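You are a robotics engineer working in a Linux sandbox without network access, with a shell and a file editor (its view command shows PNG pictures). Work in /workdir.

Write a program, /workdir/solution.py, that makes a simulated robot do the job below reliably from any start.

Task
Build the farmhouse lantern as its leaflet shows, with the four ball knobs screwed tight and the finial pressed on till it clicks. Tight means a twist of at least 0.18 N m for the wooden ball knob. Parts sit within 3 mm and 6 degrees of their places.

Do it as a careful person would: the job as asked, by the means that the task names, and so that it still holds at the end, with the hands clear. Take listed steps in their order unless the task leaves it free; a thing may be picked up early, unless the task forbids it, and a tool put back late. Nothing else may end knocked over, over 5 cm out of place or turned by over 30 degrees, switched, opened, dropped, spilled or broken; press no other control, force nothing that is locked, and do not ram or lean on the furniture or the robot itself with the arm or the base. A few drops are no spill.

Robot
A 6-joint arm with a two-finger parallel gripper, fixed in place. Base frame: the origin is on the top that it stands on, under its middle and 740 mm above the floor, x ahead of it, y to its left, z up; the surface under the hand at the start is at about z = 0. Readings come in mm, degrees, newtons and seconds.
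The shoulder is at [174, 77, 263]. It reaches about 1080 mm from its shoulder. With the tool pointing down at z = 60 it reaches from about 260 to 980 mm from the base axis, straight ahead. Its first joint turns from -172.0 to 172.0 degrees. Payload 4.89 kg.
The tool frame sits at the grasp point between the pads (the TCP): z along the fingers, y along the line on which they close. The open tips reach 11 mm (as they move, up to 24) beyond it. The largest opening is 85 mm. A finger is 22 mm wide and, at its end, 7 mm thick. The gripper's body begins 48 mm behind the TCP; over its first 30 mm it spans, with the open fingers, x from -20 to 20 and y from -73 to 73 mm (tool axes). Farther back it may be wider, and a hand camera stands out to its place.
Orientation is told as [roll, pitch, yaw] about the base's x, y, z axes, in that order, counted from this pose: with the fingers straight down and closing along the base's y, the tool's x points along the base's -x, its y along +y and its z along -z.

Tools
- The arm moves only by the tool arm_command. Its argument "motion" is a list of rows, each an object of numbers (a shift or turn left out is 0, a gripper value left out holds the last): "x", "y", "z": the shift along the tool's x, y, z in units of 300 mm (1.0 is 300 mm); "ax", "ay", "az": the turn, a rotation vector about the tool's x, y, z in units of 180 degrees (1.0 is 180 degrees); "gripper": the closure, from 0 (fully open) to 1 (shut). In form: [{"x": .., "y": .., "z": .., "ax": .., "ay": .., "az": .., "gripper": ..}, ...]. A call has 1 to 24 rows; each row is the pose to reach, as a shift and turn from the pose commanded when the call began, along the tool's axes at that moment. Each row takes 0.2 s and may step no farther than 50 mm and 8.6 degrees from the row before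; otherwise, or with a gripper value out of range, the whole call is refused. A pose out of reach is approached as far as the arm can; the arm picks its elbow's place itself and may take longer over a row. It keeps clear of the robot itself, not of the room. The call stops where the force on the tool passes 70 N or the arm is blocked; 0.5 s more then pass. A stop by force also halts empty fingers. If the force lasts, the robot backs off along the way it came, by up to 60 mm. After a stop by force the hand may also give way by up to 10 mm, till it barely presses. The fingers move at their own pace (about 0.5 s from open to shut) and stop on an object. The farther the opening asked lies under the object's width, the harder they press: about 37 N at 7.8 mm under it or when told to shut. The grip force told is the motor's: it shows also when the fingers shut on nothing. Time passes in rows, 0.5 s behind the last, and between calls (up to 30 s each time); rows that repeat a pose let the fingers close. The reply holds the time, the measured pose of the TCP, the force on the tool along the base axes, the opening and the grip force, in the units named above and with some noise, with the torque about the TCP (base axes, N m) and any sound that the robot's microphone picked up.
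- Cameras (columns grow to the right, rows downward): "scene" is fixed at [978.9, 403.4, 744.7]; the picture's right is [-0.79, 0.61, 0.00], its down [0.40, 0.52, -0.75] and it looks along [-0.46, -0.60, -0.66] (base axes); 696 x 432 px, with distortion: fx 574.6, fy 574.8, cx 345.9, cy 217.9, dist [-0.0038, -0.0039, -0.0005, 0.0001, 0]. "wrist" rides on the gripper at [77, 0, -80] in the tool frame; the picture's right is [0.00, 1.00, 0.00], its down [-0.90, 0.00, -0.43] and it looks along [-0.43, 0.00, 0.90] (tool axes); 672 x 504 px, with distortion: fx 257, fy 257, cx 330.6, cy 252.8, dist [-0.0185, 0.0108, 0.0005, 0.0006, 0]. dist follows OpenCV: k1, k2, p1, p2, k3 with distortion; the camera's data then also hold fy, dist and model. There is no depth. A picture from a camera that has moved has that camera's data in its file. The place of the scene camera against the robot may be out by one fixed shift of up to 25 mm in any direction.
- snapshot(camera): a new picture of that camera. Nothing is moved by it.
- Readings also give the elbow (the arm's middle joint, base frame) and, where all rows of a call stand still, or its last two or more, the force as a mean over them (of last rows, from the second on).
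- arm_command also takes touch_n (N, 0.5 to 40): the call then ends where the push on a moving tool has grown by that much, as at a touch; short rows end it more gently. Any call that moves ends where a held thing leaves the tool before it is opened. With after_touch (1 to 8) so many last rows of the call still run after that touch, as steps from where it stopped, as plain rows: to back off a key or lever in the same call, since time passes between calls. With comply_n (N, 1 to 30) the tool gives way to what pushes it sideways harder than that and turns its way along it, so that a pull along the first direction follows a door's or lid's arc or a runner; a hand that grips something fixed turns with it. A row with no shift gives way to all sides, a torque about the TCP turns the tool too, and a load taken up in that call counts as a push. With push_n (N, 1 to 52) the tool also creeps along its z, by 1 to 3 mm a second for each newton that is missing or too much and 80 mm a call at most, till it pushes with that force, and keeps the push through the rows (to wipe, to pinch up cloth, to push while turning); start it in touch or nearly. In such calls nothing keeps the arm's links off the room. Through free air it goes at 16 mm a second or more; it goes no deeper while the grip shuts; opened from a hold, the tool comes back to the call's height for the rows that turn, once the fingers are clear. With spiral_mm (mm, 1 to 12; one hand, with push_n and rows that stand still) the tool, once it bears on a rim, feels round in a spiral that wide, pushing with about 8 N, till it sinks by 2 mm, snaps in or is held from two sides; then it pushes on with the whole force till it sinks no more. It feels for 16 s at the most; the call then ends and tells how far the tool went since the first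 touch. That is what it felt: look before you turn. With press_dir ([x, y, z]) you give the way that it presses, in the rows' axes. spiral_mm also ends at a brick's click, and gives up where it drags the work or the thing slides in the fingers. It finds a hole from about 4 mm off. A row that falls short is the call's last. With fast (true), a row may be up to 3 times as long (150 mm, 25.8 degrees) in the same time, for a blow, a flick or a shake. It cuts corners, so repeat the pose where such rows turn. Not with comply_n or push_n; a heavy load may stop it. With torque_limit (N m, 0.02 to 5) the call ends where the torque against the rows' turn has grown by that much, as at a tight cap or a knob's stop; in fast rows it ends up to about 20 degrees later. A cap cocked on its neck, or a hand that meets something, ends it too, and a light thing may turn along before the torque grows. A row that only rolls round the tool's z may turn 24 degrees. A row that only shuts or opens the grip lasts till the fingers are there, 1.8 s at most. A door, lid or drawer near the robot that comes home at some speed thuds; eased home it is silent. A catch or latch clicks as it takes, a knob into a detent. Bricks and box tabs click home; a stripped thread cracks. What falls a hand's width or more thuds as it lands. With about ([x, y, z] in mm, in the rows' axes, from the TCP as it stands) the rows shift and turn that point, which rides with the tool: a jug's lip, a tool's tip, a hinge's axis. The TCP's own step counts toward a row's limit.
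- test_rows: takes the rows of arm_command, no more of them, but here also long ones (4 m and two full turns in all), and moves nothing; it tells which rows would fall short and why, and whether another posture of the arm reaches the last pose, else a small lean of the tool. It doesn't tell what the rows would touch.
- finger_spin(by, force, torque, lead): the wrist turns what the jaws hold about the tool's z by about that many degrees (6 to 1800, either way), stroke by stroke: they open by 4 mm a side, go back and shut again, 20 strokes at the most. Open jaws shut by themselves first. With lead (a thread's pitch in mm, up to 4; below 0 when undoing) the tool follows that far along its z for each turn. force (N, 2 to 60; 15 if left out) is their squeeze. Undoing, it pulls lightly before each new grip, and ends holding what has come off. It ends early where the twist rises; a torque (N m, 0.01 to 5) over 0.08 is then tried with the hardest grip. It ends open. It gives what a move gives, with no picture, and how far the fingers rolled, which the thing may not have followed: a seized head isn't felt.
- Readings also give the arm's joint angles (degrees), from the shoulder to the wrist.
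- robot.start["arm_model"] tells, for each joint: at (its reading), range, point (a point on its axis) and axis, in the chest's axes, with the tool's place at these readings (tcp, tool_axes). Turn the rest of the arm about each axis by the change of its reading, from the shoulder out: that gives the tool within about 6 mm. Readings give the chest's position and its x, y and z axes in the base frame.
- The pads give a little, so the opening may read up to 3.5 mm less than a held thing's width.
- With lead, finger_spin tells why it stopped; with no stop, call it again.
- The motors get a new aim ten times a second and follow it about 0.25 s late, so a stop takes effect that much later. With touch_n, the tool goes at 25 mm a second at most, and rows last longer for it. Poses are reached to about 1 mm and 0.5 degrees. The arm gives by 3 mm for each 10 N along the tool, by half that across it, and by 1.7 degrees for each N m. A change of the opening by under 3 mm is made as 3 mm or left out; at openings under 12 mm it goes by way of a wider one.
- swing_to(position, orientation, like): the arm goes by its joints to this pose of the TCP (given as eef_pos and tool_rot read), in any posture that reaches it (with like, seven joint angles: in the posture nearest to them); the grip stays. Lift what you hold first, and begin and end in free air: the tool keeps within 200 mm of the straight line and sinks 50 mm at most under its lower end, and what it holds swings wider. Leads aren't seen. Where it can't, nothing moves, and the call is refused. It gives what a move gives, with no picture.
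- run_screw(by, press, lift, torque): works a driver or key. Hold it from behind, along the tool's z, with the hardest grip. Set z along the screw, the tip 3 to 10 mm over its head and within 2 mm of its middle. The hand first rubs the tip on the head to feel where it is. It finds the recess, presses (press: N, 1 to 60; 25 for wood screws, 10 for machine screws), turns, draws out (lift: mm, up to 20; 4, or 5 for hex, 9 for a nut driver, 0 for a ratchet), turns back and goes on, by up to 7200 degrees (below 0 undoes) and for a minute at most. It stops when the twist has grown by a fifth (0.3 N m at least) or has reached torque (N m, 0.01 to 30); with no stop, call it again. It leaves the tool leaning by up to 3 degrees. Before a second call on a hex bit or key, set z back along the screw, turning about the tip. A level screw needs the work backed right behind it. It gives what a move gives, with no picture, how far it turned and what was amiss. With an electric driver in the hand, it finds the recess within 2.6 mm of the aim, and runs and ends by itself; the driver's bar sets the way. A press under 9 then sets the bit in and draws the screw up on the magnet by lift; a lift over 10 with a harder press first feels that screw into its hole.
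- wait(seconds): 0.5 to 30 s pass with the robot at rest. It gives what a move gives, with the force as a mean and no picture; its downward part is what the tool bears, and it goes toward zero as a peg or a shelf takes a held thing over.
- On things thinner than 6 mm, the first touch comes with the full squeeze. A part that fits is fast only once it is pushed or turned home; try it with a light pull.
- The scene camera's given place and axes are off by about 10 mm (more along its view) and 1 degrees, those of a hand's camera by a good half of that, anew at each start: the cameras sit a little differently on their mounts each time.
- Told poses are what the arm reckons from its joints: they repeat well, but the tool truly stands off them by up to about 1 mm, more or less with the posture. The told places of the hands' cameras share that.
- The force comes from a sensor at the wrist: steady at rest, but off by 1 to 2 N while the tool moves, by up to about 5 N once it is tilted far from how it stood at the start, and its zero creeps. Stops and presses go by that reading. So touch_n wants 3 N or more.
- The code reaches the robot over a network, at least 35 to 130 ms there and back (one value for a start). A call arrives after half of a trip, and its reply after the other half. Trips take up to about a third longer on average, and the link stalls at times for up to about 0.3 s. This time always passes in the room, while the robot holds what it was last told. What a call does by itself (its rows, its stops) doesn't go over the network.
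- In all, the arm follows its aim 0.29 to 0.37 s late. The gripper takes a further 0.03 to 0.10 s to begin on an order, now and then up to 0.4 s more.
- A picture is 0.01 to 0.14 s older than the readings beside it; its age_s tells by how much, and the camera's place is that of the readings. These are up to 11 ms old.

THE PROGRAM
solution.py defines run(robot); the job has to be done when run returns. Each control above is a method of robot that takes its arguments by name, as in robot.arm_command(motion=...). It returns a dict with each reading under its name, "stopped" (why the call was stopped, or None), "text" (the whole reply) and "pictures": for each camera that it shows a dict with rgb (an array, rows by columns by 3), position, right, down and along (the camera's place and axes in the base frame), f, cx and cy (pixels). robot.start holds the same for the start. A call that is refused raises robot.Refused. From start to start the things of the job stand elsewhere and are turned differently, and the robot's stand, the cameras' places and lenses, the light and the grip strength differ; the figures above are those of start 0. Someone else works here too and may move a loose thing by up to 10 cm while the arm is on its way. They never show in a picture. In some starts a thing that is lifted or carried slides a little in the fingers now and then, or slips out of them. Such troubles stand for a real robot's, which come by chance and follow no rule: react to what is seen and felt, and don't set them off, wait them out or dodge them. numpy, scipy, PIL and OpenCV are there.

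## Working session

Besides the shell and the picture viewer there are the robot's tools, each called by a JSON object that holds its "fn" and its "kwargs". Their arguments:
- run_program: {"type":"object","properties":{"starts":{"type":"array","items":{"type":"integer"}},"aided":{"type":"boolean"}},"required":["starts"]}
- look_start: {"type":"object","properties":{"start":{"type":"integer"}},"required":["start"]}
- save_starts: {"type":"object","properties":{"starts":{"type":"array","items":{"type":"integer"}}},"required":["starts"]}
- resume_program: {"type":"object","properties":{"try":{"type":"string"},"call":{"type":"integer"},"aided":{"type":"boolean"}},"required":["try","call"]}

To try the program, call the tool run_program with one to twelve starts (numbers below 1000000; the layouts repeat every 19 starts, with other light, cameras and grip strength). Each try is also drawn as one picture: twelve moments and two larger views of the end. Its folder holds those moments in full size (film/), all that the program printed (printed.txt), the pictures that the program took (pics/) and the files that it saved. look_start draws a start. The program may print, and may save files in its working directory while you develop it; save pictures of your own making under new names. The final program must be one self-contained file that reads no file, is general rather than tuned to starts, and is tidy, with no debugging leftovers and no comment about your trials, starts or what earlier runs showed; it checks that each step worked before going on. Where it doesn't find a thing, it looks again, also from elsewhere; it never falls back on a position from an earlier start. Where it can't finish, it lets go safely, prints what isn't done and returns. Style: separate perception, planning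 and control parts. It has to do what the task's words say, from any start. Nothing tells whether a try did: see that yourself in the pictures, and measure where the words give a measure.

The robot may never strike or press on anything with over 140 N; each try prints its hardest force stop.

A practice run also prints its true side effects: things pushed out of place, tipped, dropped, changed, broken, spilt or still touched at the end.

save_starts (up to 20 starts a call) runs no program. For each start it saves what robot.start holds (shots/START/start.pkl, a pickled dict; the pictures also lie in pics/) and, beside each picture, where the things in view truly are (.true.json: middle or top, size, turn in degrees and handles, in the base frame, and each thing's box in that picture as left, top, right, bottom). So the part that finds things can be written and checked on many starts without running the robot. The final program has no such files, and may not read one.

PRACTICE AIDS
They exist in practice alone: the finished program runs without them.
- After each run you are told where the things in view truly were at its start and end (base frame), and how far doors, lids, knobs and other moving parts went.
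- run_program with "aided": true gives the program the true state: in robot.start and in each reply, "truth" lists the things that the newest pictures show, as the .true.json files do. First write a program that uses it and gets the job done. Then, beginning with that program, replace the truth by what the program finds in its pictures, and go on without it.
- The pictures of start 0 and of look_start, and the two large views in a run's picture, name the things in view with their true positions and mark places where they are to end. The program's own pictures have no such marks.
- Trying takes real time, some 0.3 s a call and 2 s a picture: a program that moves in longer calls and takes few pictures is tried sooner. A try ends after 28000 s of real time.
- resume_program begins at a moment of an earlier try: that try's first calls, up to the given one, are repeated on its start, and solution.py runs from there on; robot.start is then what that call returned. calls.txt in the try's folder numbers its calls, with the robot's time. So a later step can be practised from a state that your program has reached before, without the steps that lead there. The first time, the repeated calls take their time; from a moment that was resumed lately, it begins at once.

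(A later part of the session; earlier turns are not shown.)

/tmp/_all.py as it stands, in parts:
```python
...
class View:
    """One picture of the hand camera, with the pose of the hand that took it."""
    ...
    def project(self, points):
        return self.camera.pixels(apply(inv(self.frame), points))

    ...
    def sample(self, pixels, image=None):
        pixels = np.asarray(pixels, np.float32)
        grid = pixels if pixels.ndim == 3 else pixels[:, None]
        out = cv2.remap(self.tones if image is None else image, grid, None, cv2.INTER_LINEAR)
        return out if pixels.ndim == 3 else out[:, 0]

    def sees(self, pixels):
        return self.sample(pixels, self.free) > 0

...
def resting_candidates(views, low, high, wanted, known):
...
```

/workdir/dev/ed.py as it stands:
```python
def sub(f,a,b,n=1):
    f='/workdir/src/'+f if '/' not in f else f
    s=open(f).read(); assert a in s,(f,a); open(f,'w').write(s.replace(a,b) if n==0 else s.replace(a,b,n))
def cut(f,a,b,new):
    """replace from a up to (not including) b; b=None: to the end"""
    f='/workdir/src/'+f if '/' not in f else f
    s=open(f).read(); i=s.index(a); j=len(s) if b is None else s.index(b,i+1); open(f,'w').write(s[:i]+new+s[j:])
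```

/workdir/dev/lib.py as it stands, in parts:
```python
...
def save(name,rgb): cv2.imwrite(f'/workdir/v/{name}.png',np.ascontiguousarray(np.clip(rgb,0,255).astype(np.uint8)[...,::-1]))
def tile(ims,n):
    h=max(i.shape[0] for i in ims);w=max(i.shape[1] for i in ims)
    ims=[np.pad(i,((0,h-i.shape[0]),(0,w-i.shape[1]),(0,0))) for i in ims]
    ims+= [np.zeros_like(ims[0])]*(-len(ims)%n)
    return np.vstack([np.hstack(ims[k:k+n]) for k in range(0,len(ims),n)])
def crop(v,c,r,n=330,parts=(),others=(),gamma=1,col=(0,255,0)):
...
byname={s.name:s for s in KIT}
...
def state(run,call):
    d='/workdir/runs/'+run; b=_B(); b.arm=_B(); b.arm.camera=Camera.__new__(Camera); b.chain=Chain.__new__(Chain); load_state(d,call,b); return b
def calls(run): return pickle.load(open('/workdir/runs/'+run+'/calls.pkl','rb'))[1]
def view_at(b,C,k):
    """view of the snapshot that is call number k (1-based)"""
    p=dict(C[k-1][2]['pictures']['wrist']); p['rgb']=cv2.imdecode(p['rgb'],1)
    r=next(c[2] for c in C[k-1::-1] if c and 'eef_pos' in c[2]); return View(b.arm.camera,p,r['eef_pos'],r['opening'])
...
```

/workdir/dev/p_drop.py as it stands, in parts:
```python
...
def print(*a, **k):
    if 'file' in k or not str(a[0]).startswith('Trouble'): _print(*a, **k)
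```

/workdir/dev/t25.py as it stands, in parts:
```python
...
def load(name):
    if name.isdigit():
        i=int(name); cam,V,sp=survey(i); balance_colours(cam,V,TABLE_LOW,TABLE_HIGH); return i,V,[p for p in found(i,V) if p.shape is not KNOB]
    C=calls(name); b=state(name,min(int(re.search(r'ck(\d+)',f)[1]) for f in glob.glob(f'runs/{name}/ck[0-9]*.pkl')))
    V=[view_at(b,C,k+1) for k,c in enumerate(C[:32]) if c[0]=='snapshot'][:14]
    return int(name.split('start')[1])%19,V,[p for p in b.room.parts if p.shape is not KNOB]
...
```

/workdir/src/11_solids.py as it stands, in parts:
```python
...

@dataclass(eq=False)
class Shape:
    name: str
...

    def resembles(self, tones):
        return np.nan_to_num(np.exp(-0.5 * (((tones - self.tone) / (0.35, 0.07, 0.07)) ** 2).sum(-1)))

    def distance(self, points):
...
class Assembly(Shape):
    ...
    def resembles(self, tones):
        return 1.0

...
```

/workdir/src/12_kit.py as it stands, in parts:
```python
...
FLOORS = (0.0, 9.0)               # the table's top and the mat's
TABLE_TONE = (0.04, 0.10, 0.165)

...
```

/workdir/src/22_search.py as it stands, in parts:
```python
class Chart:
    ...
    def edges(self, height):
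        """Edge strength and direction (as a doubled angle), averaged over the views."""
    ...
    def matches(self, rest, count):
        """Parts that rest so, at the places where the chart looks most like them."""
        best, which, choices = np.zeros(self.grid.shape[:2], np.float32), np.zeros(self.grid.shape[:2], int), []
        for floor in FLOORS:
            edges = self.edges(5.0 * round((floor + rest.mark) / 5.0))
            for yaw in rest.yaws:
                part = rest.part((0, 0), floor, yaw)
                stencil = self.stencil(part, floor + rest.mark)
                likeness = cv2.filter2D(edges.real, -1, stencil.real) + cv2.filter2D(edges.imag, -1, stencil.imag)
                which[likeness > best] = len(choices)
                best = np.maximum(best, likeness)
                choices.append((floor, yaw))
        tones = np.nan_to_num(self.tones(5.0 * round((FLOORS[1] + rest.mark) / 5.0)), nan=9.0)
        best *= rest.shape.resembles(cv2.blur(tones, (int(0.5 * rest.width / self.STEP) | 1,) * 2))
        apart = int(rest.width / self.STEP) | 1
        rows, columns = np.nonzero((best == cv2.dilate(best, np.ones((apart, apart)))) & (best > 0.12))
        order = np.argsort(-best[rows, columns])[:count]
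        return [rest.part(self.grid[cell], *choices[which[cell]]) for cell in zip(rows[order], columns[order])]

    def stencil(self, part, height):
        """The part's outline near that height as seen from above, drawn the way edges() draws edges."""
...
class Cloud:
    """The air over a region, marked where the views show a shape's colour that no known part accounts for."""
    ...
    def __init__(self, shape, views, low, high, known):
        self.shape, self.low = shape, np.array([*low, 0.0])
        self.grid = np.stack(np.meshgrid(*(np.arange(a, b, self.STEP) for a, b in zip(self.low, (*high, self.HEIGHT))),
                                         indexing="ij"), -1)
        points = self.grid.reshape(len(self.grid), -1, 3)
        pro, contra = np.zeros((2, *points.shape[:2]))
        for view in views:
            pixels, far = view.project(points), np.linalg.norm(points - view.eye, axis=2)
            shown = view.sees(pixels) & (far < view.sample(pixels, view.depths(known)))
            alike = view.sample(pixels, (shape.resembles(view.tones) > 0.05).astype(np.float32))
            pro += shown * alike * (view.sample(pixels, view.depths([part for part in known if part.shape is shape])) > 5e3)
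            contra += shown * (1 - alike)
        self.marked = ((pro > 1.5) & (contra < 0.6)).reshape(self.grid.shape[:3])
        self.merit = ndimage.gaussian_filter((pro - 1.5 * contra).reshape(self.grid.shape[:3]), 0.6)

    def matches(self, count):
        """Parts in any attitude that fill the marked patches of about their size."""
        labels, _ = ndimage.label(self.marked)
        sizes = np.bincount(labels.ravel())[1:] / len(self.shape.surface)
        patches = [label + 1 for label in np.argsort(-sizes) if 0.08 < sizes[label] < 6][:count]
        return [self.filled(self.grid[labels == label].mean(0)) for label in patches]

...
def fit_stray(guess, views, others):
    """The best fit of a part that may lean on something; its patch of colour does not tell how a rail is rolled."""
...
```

{"fn": "run_program", "kwargs": {"starts": [1,2,3,7,9,10,13,16], "aided": true}}

```text
start 1: the program ran to its end; ended at 2180 s after 1132 calls; force stops 0; side effects: none; picture: runs/034_start1/film.png
truly, at the start (base frame, mm): slate lantern base middle [429.0, -255.0, 98.0], turned -180.0 degrees; candle cup middle [557.0, -430.0, 20.0], turned -153.0 degrees; flameless candle middle [388.0, -440.0, 51.0], turned 45.0 degrees; lantern rail middle [244.0, -170.0, 16.0], turned -178.0 degrees; lantern rail middle [762.0, -121.0, 15.0], turned 81.0 degrees; lantern rail middle [268.0, -212.0, 16.0], turned -3.0 degrees; lantern rail middle [611.0, -166.0, 16.0], turned 160.0 degrees; white spindle middle [277.0, -455.0, 49.0], turned -44.0 degrees; white spindle middle [691.0, -413.0, 49.0], turned -123.0 degrees; white spindle middle [185.0, -452.0, 49.0], turned 64.0 degrees; white spindle middle [468.0, -360.0, 49.0], turned 29.0 degrees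; lantern rail middle [244.0, -284.0, 16.0], turned -180.0 degrees; lantern rail middle [614.0, -283.0, 16.0], turned 176.0 degrees; lantern rail middle [244.0, -341.0, 16.0], turned 179.0 degrees; lantern rail middle [614.0, -340.0, 16.0], turned 175.0 degrees; lantern roof middle [63.0, -365.0, 37.0], turned 53.0 degrees
truly, at the end (base frame, mm): slate lantern base middle [428.0, -254.0, 98.0], turned -180.0 degrees; candle cup middle [429.0, -254.0, 42.0], turned -153.0 degrees; flameless candle middle [429.0, -254.0, 85.0], turned 37.0 degrees; lantern rail middle [428.0, -204.0, 160.0], turned -180.0 degrees; lantern rail middle [478.0, -255.0, 146.0], turned 90.0 degrees; lantern rail middle [429.0, -304.0, 160.0], turned 0.0 degrees; lantern rail middle [478.0, -254.0, 52.0], turned 90.0 degrees; white spindle middle [478.0, -305.0, 99.0], turned -49.0 degrees; white spindle middle [378.0, -203.0, 99.0], turned 65.0 degrees; white spindle middle [479.0, -204.0, 99.0], turned 25.0 degrees; lantern rail middle [428.0, -204.0, 38.0], turned -179.0 degrees; lantern rail middle [379.0, -255.0, 52.0], turned 90.0 degrees; lantern rail middle [379.0, -255.0, 146.0], turned 90.0 degrees; lantern rail middle [429.0, -304.0, 38.0], turned 180.0 degrees; lantern roof middle [428.0, -253.0, 195.0], turned 91.0 degrees; wooden ball knob middle [478.0, -204.0, 190.0], turned -21.0 degrees
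The lantern is built.

start 2: the program ran to its end; ended at 2479 s after 1859 calls; force stops 0; side effects: none; picture: runs/034_start2/film.png
truly, at the start (base frame, mm): slate lantern base middle [418.0, -205.0, 98.0], turned -70.0 degrees; candle cup middle [467.0, -437.0, 20.0], turned -4.0 degrees; flameless candle middle [436.0, -359.0, 51.0], turned 79.0 degrees; lantern rail middle [245.0, -170.0, 16.0], turned -178.0 degrees; lantern rail middle [647.0, -148.0, 16.0], turned 42.0 degrees; lantern rail middle [245.0, -227.0, 16.0], turned -179.0 degrees; lantern rail middle [615.0, -227.0, 16.0], turned 177.0 degrees; white spindle middle [314.0, -403.0, 49.0], turned 13.0 degrees; white spindle middle [680.0, -420.0, 49.0], turned -152.0 degrees; white spindle middle [237.0, -456.0, 49.0], turned 154.0 degrees; white spindle middle [588.0, -455.0, 49.0], turned -20.0 degrees; lantern rail middle [245.0, -284.0, 16.0], turned -180.0 degrees; lantern rail middle [615.0, -284.0, 16.0], turned 176.0 degrees; lantern rail middle [245.0, -341.0, 16.0], turned 179.0 degrees; lantern rail middle [615.0, -341.0, 16.0], turned 175.0 degrees; lantern roof middle [27.0, -400.0, 37.0], turned 83.0 degrees
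truly, at the end (base frame, mm): slate lantern base middle [418.0, -205.0, 98.0], turned -70.0 degrees; candle cup middle [418.0, -205.0, 42.0], turned 1.0 degrees; flameless candle middle [411.0, -312.0, 48.0], turned 56.0 degrees; lantern rail middle [245.0, -170.0, 16.0], turned -178.0 degrees; lantern rail middle [647.0, -148.0, 16.0], turned 42.0 degrees; lantern rail middle [245.0, -227.0, 16.0], turned -179.0 degrees; lantern rail middle [615.0, -227.0, 16.0], turned 177.0 degrees; white spindle middle [314.0, -403.0, 49.0], turned 13.0 degrees; white spindle middle [680.0, -420.0, 49.0], turned -152.0 degrees; white spindle middle [237.0, -456.0, 49.0], turned 154.0 degrees; white spindle middle [588.0, -455.0, 49.0], turned -20.0 degrees; lantern rail middle [245.0, -284.0, 16.0], turned -180.0 degrees; lantern rail middle [615.0, -284.0, 16.0], turned 176.0 degrees; lantern rail middle [245.0, -341.0, 16.0], turned 179.0 degrees; lantern rail middle [615.0, -341.0, 16.0], turned 175.0 degrees; lantern roof middle [27.0, -400.0, 37.0], turned 83.0 degrees
Stopped because no candle was found. Not done: candle, rail, rail, rail, rail, spindle, spindle, spindle, spindle, rail, rail, rail, rail, roof, knob, knob, knob, knob, finial.

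start 3: the program ran to its end; ended at 3398 s after 2626 calls; force stops 0; side effects: none; picture: runs/034_start3/film.png
truly, at the start (base frame, mm): slate lantern base middle [456.0, -186.0, 98.0], turned -93.0 degrees; candle cup middle [495.0, -402.0, 20.0], turned -73.0 degrees; flameless candle middle [384.0, -410.0, 51.0], turned -180.0 degrees; lantern rail middle [274.0, -113.0, 7.0], turned -4.0 degrees; lantern rail middle [613.0, -228.0, 16.0], turned -93.0 degrees; lantern rail middle [263.0, -195.0, 16.0], turned -143.0 degrees; lantern rail middle [602.0, -34.0, 7.0], turned 176.0 degrees; white spindle middle [319.0, -417.0, 49.0], turned 8.0 degrees; white spindle middle [603.0, -395.0, 49.0], turned 69.0 degrees; white spindle middle [137.0, -299.0, 49.0], turned 129.0 degrees; white spindle middle [632.0, -461.0, 49.0], turned -17.0 degrees; lantern rail middle [244.0, -284.0, 16.0], turned -180.0 degrees; lantern rail middle [418.0, -316.0, 16.0], turned 11.0 degrees; lantern rail middle [244.0, -341.0, 16.0], turned 179.0 degrees; lantern rail middle [689.0, -374.0, 16.0], turned -85.0 degrees; lantern roof middle [52.0, -421.0, 37.0], turned -157.0 degrees
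truly, at the end (base frame, mm): slate lantern base middle [456.0, -186.0, 98.0], turned -93.0 degrees; candle cup middle [455.0, -186.0, 42.0], turned -76.0 degrees; flameless candle middle [455.0, -186.0, 85.0], turned 159.0 degrees; lantern rail middle [274.0, -113.0, 7.0], turned -4.0 degrees; lantern rail middle [506.0, -189.0, 38.0], turned -93.0 degrees; lantern rail middle [263.0, -195.0, 16.0], turned -143.0 degrees; lantern rail middle [406.0, -183.0, 38.0], turned 87.0 degrees; white spindle middle [403.0, -233.0, 99.0], turned 3.0 degrees; white spindle middle [566.0, -339.0, 39.0], turned 45.0 degrees; white spindle middle [408.0, -133.0, 99.0], turned 125.0 degrees; white spindle middle [502.0, -239.0, 99.0], turned -10.0 degrees; lantern rail middle [453.0, -236.0, 52.0], turned 176.0 degrees; lantern rail middle [418.0, -315.0, 16.0], turned 11.0 degrees; lantern rail middle [459.0, -136.0, 52.0], turned 177.0 degrees; lantern rail middle [535.0, -348.0, 21.0], turned 53.0 degrees; lantern roof middle [52.0, -421.0, 37.0], turned -157.0 degrees
Stopped because no spindle was found. Not done: spindle, rail, rail, rail, rail, roof, knob, knob, knob, knob, finial.

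start 7: the program ran to its end; ended at 1996 s after 912 calls; force stops 0; side effects: none; picture: runs/034_start7/film.png
truly, at the start (base frame, mm): slate lantern base middle [419.0, -163.0, 97.0], turned -175.0 degrees; candle cup middle [475.0, -410.0, 20.0], turned 180.0 degrees; flameless candle middle [596.0, -277.0, 51.0], turned 102.0 degrees; lantern rail middle [245.0, -170.0, 16.0], turned -178.0 degrees; lantern rail middle [609.0, -91.0, 13.0], turned 105.0 degrees; lantern rail middle [245.0, -227.0, 16.0], turned -179.0 degrees; lantern rail middle [720.0, -206.0, 16.0], turned -174.0 degrees; white spindle middle [362.0, -283.0, 49.0], turned 36.0 degrees; white spindle middle [557.0, -468.0, 49.0], turned -93.0 degrees; white spindle middle [179.0, -385.0, 49.0], turned 86.0 degrees; white spindle middle [580.0, -389.0, 49.0], turned -74.0 degrees; lantern rail middle [250.0, -276.0, 16.0], turned -10.0 degrees; lantern rail middle [436.0, -333.0, 16.0], turned -6.0 degrees; lantern rail middle [245.0, -341.0, 16.0], turned 179.0 degrees; lantern rail middle [615.0, -341.0, 16.0], turned 175.0 degrees; lantern roof middle [56.0, -348.0, 37.0], turned -147.0 degrees
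truly, at the end (base frame, mm): slate lantern base middle [418.0, -160.0, 97.0], turned -176.0 degrees; candle cup middle [419.0, -161.0, 41.0], turned -176.0 degrees; flameless candle middle [418.0, -159.0, 84.0], turned 114.0 degrees; lantern rail middle [422.0, -207.0, 160.0], turned -176.0 degrees; lantern rail middle [468.0, -157.0, 51.0], turned 94.0 degrees; lantern rail middle [415.0, -108.0, 157.0], turned -176.0 degrees; lantern rail middle [369.0, -164.0, 51.0], turned -86.0 degrees; white spindle middle [465.0, -106.0, 96.0], turned 40.0 degrees; white spindle middle [365.0, -113.0, 97.0], turned -89.0 degrees; white spindle middle [472.0, -206.0, 99.0], turned 135.0 degrees; lantern rail middle [469.0, -155.0, 145.0], turned -86.0 degrees; lantern rail middle [415.0, -111.0, 36.0], turned 4.0 degrees; lantern rail middle [422.0, -210.0, 38.0], turned -176.0 degrees; lantern rail middle [369.0, -161.0, 145.0], turned 94.0 degrees; lantern roof middle [419.0, -156.0, 194.0], turned -176.0 degrees; wooden ball knob middle [472.0, -204.0, 190.0], turned 167.0 degrees
The lantern is built.

start 9: the program ran to its end; ended at 1947 s after 918 calls; force stops 0; side effects: none; picture: runs/034_start9/film.png
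truly, at the start (base frame, mm): slate lantern base middle [430.0, -255.0, 98.0], turned 180.0 degrees; candle cup middle [475.0, -410.0, 20.0], turned -180.0 degrees; flameless candle middle [398.0, -420.0, 51.0], turned 20.0 degrees; lantern rail middle [245.0, -170.0, 16.0], turned -178.0 degrees; lantern rail middle [723.0, -45.0, 7.0], turned -4.0 degrees; lantern rail middle [245.0, -227.0, 16.0], turned -179.0 degrees; lantern rail middle [615.0, -227.0, 16.0], turned 177.0 degrees; white spindle middle [278.0, -455.0, 49.0], turned -42.0 degrees; white spindle middle [565.0, -420.0, 49.0], turned 180.0 degrees; white spindle middle [106.0, -448.0, 49.0], turned 67.0 degrees; white spindle middle [683.0, -417.0, 49.0], turned -143.0 degrees; lantern rail middle [245.0, -284.0, 16.0], turned 180.0 degrees; lantern rail middle [615.0, -284.0, 16.0], turned 176.0 degrees; lantern rail middle [202.0, -333.0, 16.0], turned -9.0 degrees; lantern rail middle [615.0, -341.0, 16.0], turned 175.0 degrees; lantern roof middle [-9.0, -362.0, 36.0], turned -12.0 degrees
truly, at the end (base frame, mm): slate lantern base middle [430.0, -254.0, 98.0], turned 180.0 degrees; candle cup middle [429.0, -254.0, 42.0], turned 149.0 degrees; flameless candle middle [429.0, -255.0, 85.0], turned 57.0 degrees; lantern rail middle [479.0, -255.0, 146.0], turned -90.0 degrees; lantern rail middle [430.0, -205.0, 160.0], turned 180.0 degrees; lantern rail middle [430.0, -304.0, 38.0], turned 179.0 degrees; white spindle middle [379.0, -204.0, 99.0], turned -42.0 degrees; white spindle middle [479.0, -305.0, 99.0], turned 67.0 degrees; white spindle middle [480.0, -205.0, 99.0], turned -149.0 degrees; lantern rail middle [479.0, -255.0, 52.0], turned 89.0 degrees; lantern rail middle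 [430.0, -205.0, 38.0], turned 180.0 degrees; lantern rail middle [380.0, -254.0, 146.0], turned -90.0 degrees; lantern rail middle [380.0, -254.0, 52.0], turned 90.0 degrees; lantern roof middle [430.0, -255.0, 195.0], turned 0.0 degrees; wooden ball knob middle [479.0, -305.0, 190.0], turned 72.0 degrees; wooden ball knob middle [480.0, -205.0, 190.0], turned 35.0 degrees
The lantern is built.

start 10: the program ran to its end; ended at 3324 s after 2632 calls; force stops 0; side effects: none; picture: runs/034_start10/film.png
truly, at the start (base frame, mm): slate lantern base middle [429.0, -254.0, 98.0], turned -180.0 degrees; candle cup middle [457.0, -381.0, 20.0], turned 12.0 degrees; flameless candle middle [384.0, -409.0, 51.0], turned -180.0 degrees; lantern rail middle [318.0, -105.0, 13.0], turned 136.0 degrees; lantern rail middle [594.0, -160.0, 16.0], turned 4.0 degrees; lantern rail middle [244.0, -227.0, 16.0], turned -179.0 degrees; lantern rail middle [614.0, -226.0, 16.0], turned 177.0 degrees; white spindle middle [276.0, -451.0, 49.0], turned -9.0 degrees; white spindle middle [545.0, -389.0, 49.0], turned -151.0 degrees; white spindle middle [198.0, -428.0, 49.0], turned 155.0 degrees; white spindle middle [599.0, -459.0, 49.0], turned 14.0 degrees; lantern rail middle [244.0, -284.0, 16.0], turned -180.0 degrees; lantern rail middle [614.0, -283.0, 16.0], turned 176.0 degrees; lantern rail middle [244.0, -341.0, 16.0], turned 179.0 degrees; lantern rail middle [649.0, -375.0, 16.0], turned -146.0 degrees; lantern roof middle [51.0, -356.0, 37.0], turned -50.0 degrees
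truly, at the end (base frame, mm): slate lantern base middle [429.0, -254.0, 98.0], turned -180.0 degrees; candle cup middle [429.0, -254.0, 42.0], turned 27.0 degrees; flameless candle middle [429.0, -255.0, 85.0], turned -164.0 degrees; lantern rail middle [318.0, -105.0, 13.0], turned 136.0 degrees; lantern rail middle [379.0, -255.0, 52.0], turned 90.0 degrees; lantern rail middle [244.0, -227.0, 16.0], turned -179.0 degrees; lantern rail middle [429.0, -305.0, 38.0], turned 180.0 degrees; white spindle middle [269.0, -498.0, 38.0], turned 16.0 degrees; white spindle middle [479.0, -204.0, 99.0], turned -151.0 degrees; white spindle middle [379.0, -305.0, 99.0], turned -49.0 degrees; white spindle middle [378.0, -205.0, 99.0], turned 14.0 degrees; lantern rail middle [244.0, -284.0, 16.0], turned -180.0 degrees; lantern rail middle [429.0, -205.0, 38.0], turned 180.0 degrees; lantern rail middle [244.0, -341.0, 16.0], turned 179.0 degrees; lantern rail middle [479.0, -255.0, 52.0], turned -91.0 degrees; lantern roof middle [51.0, -356.0, 37.0], turned -50.0 degrees
Stopped because no spindle was found. Not done: spindle, rail, rail, rail, rail, roof, knob, knob, knob, knob, finial.

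start 13: the program ran to its end; ended at 2048 s after 1087 calls; force stops 0; side effects: none; picture: runs/034_start13/film.png
truly, at the start (base frame, mm): slate lantern base middle [444.0, -186.0, 98.0], turned 11.0 degrees; candle cup middle [494.0, -418.0, 20.0], turned 5.0 degrees; flameless candle middle [402.0, -383.0, 51.0], turned 22.0 degrees; lantern rail middle [244.0, -170.0, 16.0], turned -178.0 degrees; lantern rail middle [614.0, -169.0, 16.0], turned 178.0 degrees; lantern rail middle [244.0, -227.0, 16.0], turned -179.0 degrees; lantern rail middle [614.0, -226.0, 16.0], turned 177.0 degrees; white spindle middle [332.0, -395.0, 49.0], turned -125.0 degrees; white spindle middle [561.0, -440.0, 49.0], turned 35.0 degrees; white spindle middle [197.0, -442.0, 49.0], turned 103.0 degrees; white spindle middle [505.0, -326.0, 49.0], turned 99.0 degrees; lantern rail middle [244.0, -284.0, 16.0], turned -180.0 degrees; lantern rail middle [614.0, -283.0, 16.0], turned 176.0 degrees; lantern rail middle [244.0, -341.0, 16.0], turned 179.0 degrees; lantern rail middle [614.0, -340.0, 16.0], turned 175.0 degrees; lantern roof middle [49.0, -415.0, 37.0], turned 76.0 degrees
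truly, at the end (base frame, mm): slate lantern base middle [444.0, -186.0, 98.0], turned 10.0 degrees; candle cup middle [443.0, -186.0, 42.0], turned 0.0 degrees; flameless candle middle [444.0, -187.0, 85.0], turned 53.0 degrees; lantern rail middle [452.0, -235.0, 160.0], turned -170.0 degrees; lantern rail middle [435.0, -137.0, 38.0], turned -170.0 degrees; lantern rail middle [435.0, -137.0, 160.0], turned -170.0 degrees; lantern rail middle [493.0, -177.0, 52.0], turned 100.0 degrees; white spindle middle [502.0, -226.0, 99.0], turned -158.0 degrees; white spindle middle [403.0, -244.0, 99.0], turned 24.0 degrees; white spindle middle [484.0, -128.0, 99.0], turned 127.0 degrees; white spindle middle [385.0, -146.0, 99.0], turned 103.0 degrees; lantern rail middle [452.0, -235.0, 38.0], turned -170.0 degrees; lantern rail middle [394.0, -195.0, 52.0], turned 100.0 degrees; lantern rail middle [394.0, -194.0, 146.0], turned -80.0 degrees; lantern rail middle [493.0, -177.0, 146.0], turned 100.0 degrees; lantern roof middle [444.0, -186.0, 195.0], turned 100.0 degrees
The lantern is built.

start 16: the program ran to its end; ended at 2812 s after 1496 calls; force stops 0; side effects: none; picture: runs/034_start16/film.png
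truly, at the start (base frame, mm): slate lantern base middle [430.0, -255.0, 98.0], turned 180.0 degrees; candle cup middle [475.0, -410.0, 20.0], turned 180.0 degrees; flameless candle middle [358.0, -448.0, 51.0], turned 2.0 degrees; lantern rail middle [245.0, -170.0, 16.0], turned -178.0 degrees; lantern rail middle [576.0, -160.0, 16.0], turned 141.0 degrees; lantern rail middle [291.0, -115.0, 12.0], turned 179.0 degrees; lantern rail middle [758.0, -114.0, 14.0], turned -88.0 degrees; white spindle middle [346.0, -379.0, 49.0], turned 36.0 degrees; white spindle middle [587.0, -427.0, 49.0], turned 139.0 degrees; white spindle middle [247.0, -426.0, 49.0], turned 68.0 degrees; white spindle middle [416.0, -444.0, 49.0], turned -12.0 degrees; lantern rail middle [245.0, -284.0, 16.0], turned 180.0 degrees; lantern rail middle [615.0, -284.0, 16.0], turned 176.0 degrees; lantern rail middle [245.0, -341.0, 16.0], turned 179.0 degrees; lantern rail middle [615.0, -341.0, 16.0], turned 175.0 degrees; lantern roof middle [60.0, -396.0, 37.0], turned 164.0 degrees
truly, at the end (base frame, mm): slate lantern base middle [428.0, -254.0, 98.0], turned 180.0 degrees; candle cup middle [428.0, -253.0, 42.0], turned 180.0 degrees; flameless candle middle [429.0, -254.0, 85.0], turned 60.0 degrees; lantern rail middle [429.0, -203.0, 160.0], turned 180.0 degrees; lantern rail middle [478.0, -254.0, 52.0], turned 90.0 degrees; lantern rail middle [428.0, -303.0, 160.0], turned 179.0 degrees; lantern rail middle [478.0, -254.0, 146.0], turned -90.0 degrees; white spindle middle [378.0, -204.0, 99.0], turned 138.0 degrees; white spindle middle [478.0, -304.0, 99.0], turned -34.0 degrees; white spindle middle [478.0, -204.0, 99.0], turned -12.0 degrees; lantern rail middle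 [378.0, -254.0, 52.0], turned 89.0 degrees; lantern rail middle [428.0, -203.0, 38.0], turned 179.0 degrees; lantern rail middle [378.0, -253.0, 146.0], turned 90.0 degrees; lantern rail middle [428.0, -304.0, 38.0], turned 180.0 degrees; lantern roof middle [429.0, -254.0, 195.0], turned 90.0 degrees; wooden ball knob middle [478.0, -204.0, 190.0], turned 162.0 degrees
The lantern is built.
```

```bash
cd /workdir; for s in 1 2 3 7 9 10 13 16; do echo "== $s: drops $(grep -c DROP runs/034_start$s/log.txt)"; grep -E "TROUBLE|way out|tow" runs/034_start$s/log.txt | grep -v slipped | cut -c1-130 | uniq -f1 -c| head -8; done
```

```text
== 1: drops 8
== 2: drops 1
      9 [279] TROUBLE no candle was found
== 3: drops 5
     10 [831] TROUBLE no spindle was found
== 7: drops 4
      1 [703] way out [ -8.   -13.86   0.  ]
== 9: drops 6
      1 [716] way out [-16.   0.   0.]
== 10: drops 4
      1 [579] TROUBLE the spindle is no longer where it was
     10 [870] TROUBLE no spindle was found
== 13: drops 7
      1 [930] TROUBLE the finial is no longer where it was
== 16: drops 8
      1 [983] way out [  0. -16.   0.]
```

```bash
cd /workdir; export OMP_NUM_THREADS=1 OPENBLAS_NUM_THREADS=1; cat > /tmp/t.py <<'E'
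exec(open('/workdir/dev/lib.py').read())
import re
ims=[]
for run,mid in (('034_start2',(411,-312,48)),('034_start3',(566,-339,39)),('034_start10',(269,-498,38))):
    C=calls(run); ck=sorted(int(f[-7:-4]) if f[-8]=='k' else int(f[-8:-4]) for f in glob.glob(f'/workdir/runs/{run}/ck[0-9]*.pkl'))[-1]
    b=state(run,ck); V=[(i+1,view_at(b,C,i+1)) for i in range(ck,min(len(C),ck+200)) if C[i] and C[i][0]=='snapshot']
    V=sorted([(np.linalg.norm(v.eye-mid),k,v) for k,v in V if v.sees(v.project(np.array([mid],float)))[0]],key=lambda x:x[0])[:12:3]
    print(run,ck,[k for _,k,_ in V]); ims+=[crop(v,mid,90,280) for _,_,v in V]; del C
save('a',tile(ims,4))
E
python /tmp/t.py
```

```text
034_start2 1720 [1753, 1744, 1759, 1765]
034_start3 2491 [2527, 2503, 2515, 2575]
034_start10 2495 [2583, 2589, 2601]
```

View /workdir/v/a.png

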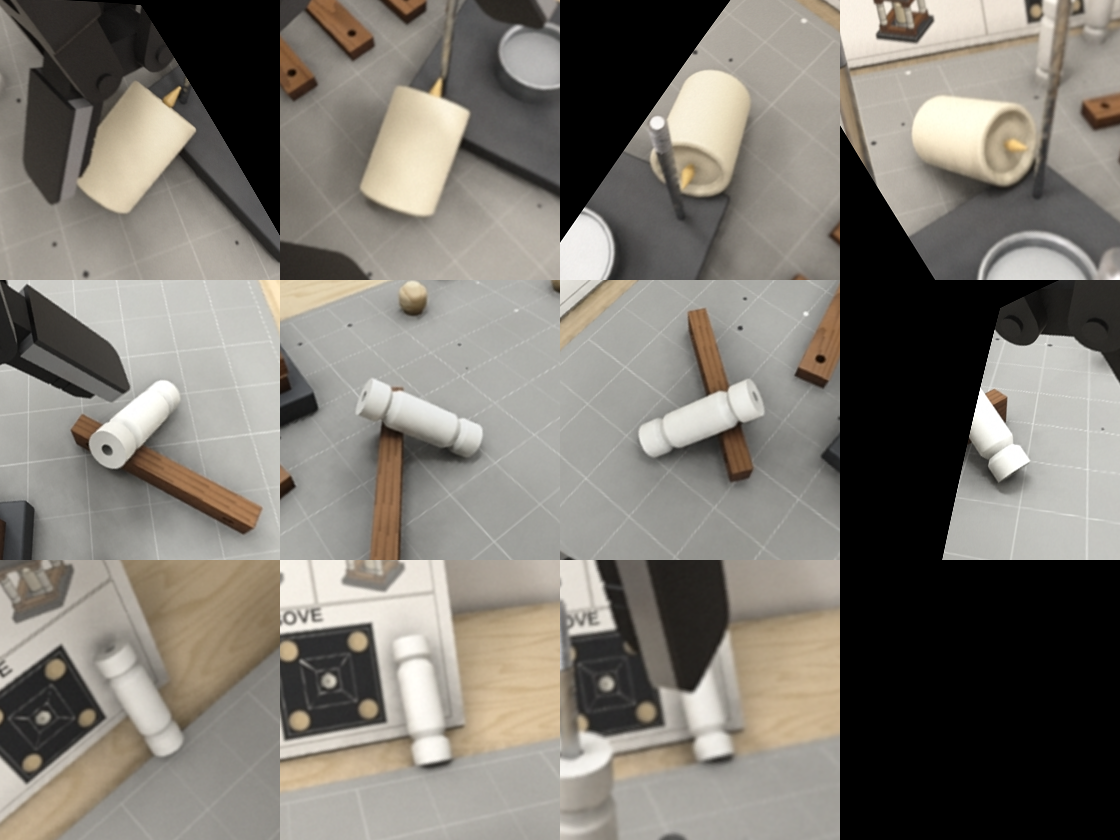

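```bash
cd /workdir; export OMP_NUM_THREADS=1 OPENBLAS_NUM_THREADS=1; cat > dev/mkcases.py <<'E'
exec(open('/workdir/dev/lib.py').read())
import re
out=[]
for run,mid,name,first in (('034_start2',(411,-312,48),'candle',60),('034_start3',(566,-339,39),'spindle',560),('034_start10',(269,-498,38),'spindle',570)):
    C=calls(run); mid=np.array(mid,float); seen=set()
    cks=sorted(int(re.search(r'ck(\d+)',f)[1]) for f in glob.glob(f'/workdir/runs/{run}/ck[0-9]*.pkl'))
    for l in open(f'/workdir/runs/{run}/log.txt'):
        m=re.match(r'\[(\d+)\] look about \[([^\]]*)\](.*)',l)
        if not m or int(m[1])<first: continue
        call,place=int(m[1]),np.array([float(x) for x in m[2].split()]); key=tuple((place[:2]/20).round())
        if abs(place-mid)[:2].max()>160 or key in seen: continue
        ks=[i+1 for i in range(call-13,call) if C[i] and C[i][0]=='snapshot'][-4:]
        if len(ks)<3: continue
        seen.add(key); ck=next(k for k in cks if k>=call) if call<=cks[-1] else cks[-1]; b=state(run,ck)
        print(run,call,place,len(ks),m[3][:150])
        out.append((run,ck,name,mid,place,[(dict(C[k-1][2]['pictures']['wrist']),next(c[2] for c in C[k-1::-1] if c and 'eef_pos' in c[2])) for k in ks]))
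pickle.dump(out,open('/workdir/dev/propped.pkl','wb'))
E
python dev/mkcases.py; cat > dev/t53.py <<'E'
exec(open('/workdir/dev/lib.py').read())
def propped():
  for run,ck,name,mid,place,P in pickle.load(open('/workdir/dev/propped.pkl','rb')):
    b=state(run,ck); yield b.room,[View(b.arm.camera,{**p,'rgb':cv2.imdecode(p['rgb'],1)},r['eef_pos'],r['opening']) for p,r in P],byname[name],mid,place
if len(sys.argv)>1:
  for room,V,shape,mid,place in propped():
    c=sorted(resting_candidates(V,place[:2]-180,place[:2]+180,{shape:1},room.parts),key=lambda p:-p.score)
    print(shape.name,place[:2].round(),[(i,int(np.linalg.norm(p.middle-mid)),round(p.tilt),round(p.score,2)) for i,p in enumerate(c) if np.linalg.norm(p.middle-mid)<70],len(c),'tones',np.median([v.sample(v.project(mid[None]))[0] for v in V],0))
E
python dev/t53.py 1
```

```text
034_start2 96 [ 435.6 -359.8    0. ] 4  []
034_start2 108 [ 457.48 -313.84    0.  ] 4  ['candle [ 411.5 -310.2   42.6] tilt 80.5 hd 113.5 sc 0.30']
034_start2 120 [ 310.13 -245.      0.  ] 4  ['spindle [ 314.3 -403.2   50. ] tilt 0.0 hd 0.0 sc 0.56']
034_start2 132 [ 526.32 -166.49    0.  ] 4  []
034_start2 168 [ 540. -260.    9.] 4  []
034_start2 193 [ 280. -260.    9.] 4  []
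034_start2 317 [ 309.89 -244.91    0.  ] 4  []
034_start3 622 [ 502.2 -239.2    0. ] 4  []
034_start3 634 [ 449.1  -301.18    0.  ] 4  ['spindle [ 544.7 -291.9   49.2] tilt 0.0 hd 0.0 sc 0.61']
034_start3 646 [ 570.53 -192.99    0.  ] 4  []
034_start3 709 [ 544.67 -291.75    0.  ] 4  []
034_start3 721 [ 540. -260.    9.] 4  []
034_start3 733 [ 540. -480.    9.] 4  ['spindle [ 512.3 -506.8   10.8] tilt 88.9 hd -179.9 sc 0.35']
034_start10 629 [ 428.6  -370.49    0.  ] 4  []
034_start10 830 [ 280. -480.    9.] 4  ['spindle [ 362.8 -515.8    7.9] tilt 89.5 hd -179.3 sc 0.33']
candle [ 436. -360.] [(0, 5, 84, 0.27), (3, 11, 1, 0.13)] 5 tones [0.35 0.02 0.07]
candle [ 457. -314.] [(0, 5, 81, 0.3), (2, 27, 3, 0.1)] 5 tones [0.36 0.02 0.07]
candle [ 310. -245.] [(0, 14, 83, 0.27), (2, 34, 3, 0.07)] 4 tones [0.24 0.03 0.1 ]
candle [ 526. -166.] [(0, 37, 93, 0.15), (2, 13, 4, 0.11)] 3 tones [0.35 0.02 0.07]
candle [ 540. -260.] [(0, 10, 89, 0.2), (3, 37, 7, 0.07)] 4 tones [0.38 0.02 0.07]
candle [ 280. -260.] [(0, 16, 87, 0.23)] 3 tones [0.2  0.03 0.09]
candle [ 310. -245.] [(0, 16, 88, 0.2), (1, 15, 7, 0.15)] 4 tones [0.15 0.03 0.1 ]
spindle [ 502. -239.] [(0, 28, 99, 0.34)] 4 tones [ 0.38  0.   -0.02]
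spindle [ 449. -301.] [(0, 28, 87, 0.16), (1, 6, 2, 0.14)] 5 tones [0.33 0.   0.01]
spindle [ 571. -193.] [(3, 30, 84, 0.12), (5, 13, 4, 0.1), (6, 29, 2, 0.09)] 7 tones [ 0.35 -0.   -0.  ]
spindle [ 545. -292.] [(0, 32, 89, 0.21), (2, 43, 1, 0.14), (4, 25, 6, 0.13)] 7 tones [ 0.38 -0.   -0.01]
spindle [ 540. -260.] [(0, 34, 86, 0.2), (1, 20, 5, 0.19), (2, 3, 4, 0.16)] 6 tones [0.36 0.   0.  ]
spindle [ 540. -480.] [(2, 21, 101, 0.28)] 6 tones [0.32 0.   0.  ]
spindle [ 429. -370.] [] 4 tones [0. 0. 0.]
spindle [ 280. -480.] [] 6 tones [ 0.32 -0.   -0.  ]
```

```bash
cd /workdir; export OMP_NUM_THREADS=1 OPENBLAS_NUM_THREADS=1; cat > /tmp/e1.py <<'E'
exec(open('/workdir/dev/ed.py').read())
sub('11_solids.py' if 'def resembles(self, tones):\n        return np.nan' in open('/workdir/src/11_solids.py').read() else '10_shapes.py','''        return np.nan_to_num(np.exp(-0.5 * (((tones - self.tone) / (0.35, 0.07, 0.07)) ** 2).sum(-1)))
''','''        return likeness(tones, self.tone)
''')
sub('11_solids.py','''@dataclass(eq=False)
class Shape:''','''def likeness(tones, tone):
    return np.nan_to_num(np.exp(-0.5 * (((tones - tone) / (0.35, 0.07, 0.07)) ** 2).sum(-1)))


@dataclass(eq=False)
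class Shape:''')
sub('12_kit.py','''TABLE_TONE = (0.04, 0.10, 0.165)''','''TABLE_TONE, MAT_TONE = (0.04, 0.10, 0.165), (0.1, 0.0, 0.0)''')
sub('22_search.py','''            alike = view.sample(pixels, (shape.resembles(view.tones) > 0.05).astype(np.float32))
''','''            rivals = np.max([likeness(view.tones, tone) for tone in (TABLE_TONE, MAT_TONE)], axis=0)
            alike = view.sample(pixels, (shape.resembles(view.tones) > np.maximum(rivals, 0.05)).astype(np.float32))
''')
sub('22_search.py','''                likeness = cv2.filter2D(edges.real, -1, stencil.real) + cv2.filter2D(edges.imag, -1, stencil.imag)
                which[likeness > best] = len(choices)
                best = np.maximum(best, likeness)''','''                response = cv2.filter2D(edges.real, -1, stencil.real) + cv2.filter2D(edges.imag, -1, stencil.imag)
                which[response > best] = len(choices)
                best = np.maximum(best, response)''')
E
python /tmp/e1.py; cat > dev/t54.py <<'E'
exec(open('/workdir/dev/t53.py').read())
ims=[]
for room,V,shape,mid,place in propped():
    c=Cloud(shape,V,place[:2]-180,place[:2]+180,room.parts); lab,_=ndimage.label(c.marked); sz=np.bincount(lab.ravel())/len(shape.surface)
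    near=lab[np.linalg.norm(c.grid-mid,axis=-1)<12]; near=near[near>0]
    G=[g for g in c.matches(3)]
    print(shape.name,place[:2].round(),np.sort(sz[1:])[::-1][:4],'true',sz[near[0]].round(2) if len(near) else None,[(int(np.linalg.norm(g.middle-mid)),round(g.tilt),round(fit_stray(g,V,room.parts).score,2)) for g in G])
    v=V[0]; m=shape.resembles(v.tones)>np.maximum(np.max([likeness(v.tones, tone) for tone in (TABLE_TONE, MAT_TONE)], axis=0),.05)
    im=v.rgb.copy(); im[m]=im[m]*(1,.3,1); ims.append(cv2.resize(im,None,fx=.45,fy=.45))
save('a',tile(ims,5))
E
python dev/t54.py
```

```text
candle [ 436. -360.] [0.78 0.   0.   0.  ] true 0.78 [(13, 173, 0.19)]
candle [ 457. -314.] [0.74 0.05 0.   0.  ] true 0.74 [(6, 138, 0.23)]
candle [ 310. -245.] [0.93 0.01 0.01 0.01] true 0.93 [(19, 132, 0.61)]
candle [ 526. -166.] [1.13 0.01 0.01 0.  ] true 1.13 [(15, 132, 0.17)]
candle [ 540. -260.] [0.94 0.33 0.01 0.01] true 0.94 [(17, 144, 0.15), (339, 66, 0.07)]
candle [ 280. -260.] [0.82 0.01 0.01 0.  ] true 0.82 [(25, 72, 0.17)]
candle [ 310. -245.] [0.57 0.02 0.01 0.01] true 0.57 [(23, 76, 0.22)]
spindle [ 502. -239.] [0.56 0.04 0.02 0.01] true 0.56 [(8, 39, 0.43)]
spindle [ 449. -301.] [0.33 0.23 0.11 0.06] true 0.33 [(25, 67, 0.33), (295, 37, 0.22), (199, 27, 0.18)]
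spindle [ 571. -193.] [0.47 0.04 0.01 0.01] true 0.47 [(5, 128, 0.83)]
spindle [ 545. -292.] [1.   0.79 0.77 0.41] true 0.41 [(135, 7, 0.17), (193, 46, 0.13), (210, 57, 0.12)]
spindle [ 540. -260.] [0.42 0.26 0.25 0.02] true 0.42 [(7, 52, 0.81), (186, 90, 0.18), (128, 92, 0.18)]
spindle [ 540. -480.] [11.75  3.15  2.17  0.98] true 0.45 [(296, 122, 0.18), (317, 139, 0.17), (193, 156, 0.22)]
spindle [ 429. -370.] [11.13  0.56  0.15  0.11] true None [(350, 158, 0.05), (407, 113, 0.06), (407, 114, 0.06)]
spindle [ 280. -480.] [5.27 3.86 3.06 0.69] true 0.25 [(124, 38, 0.12), (165, 164, 0.19), (192, 133, 0.13)]
```

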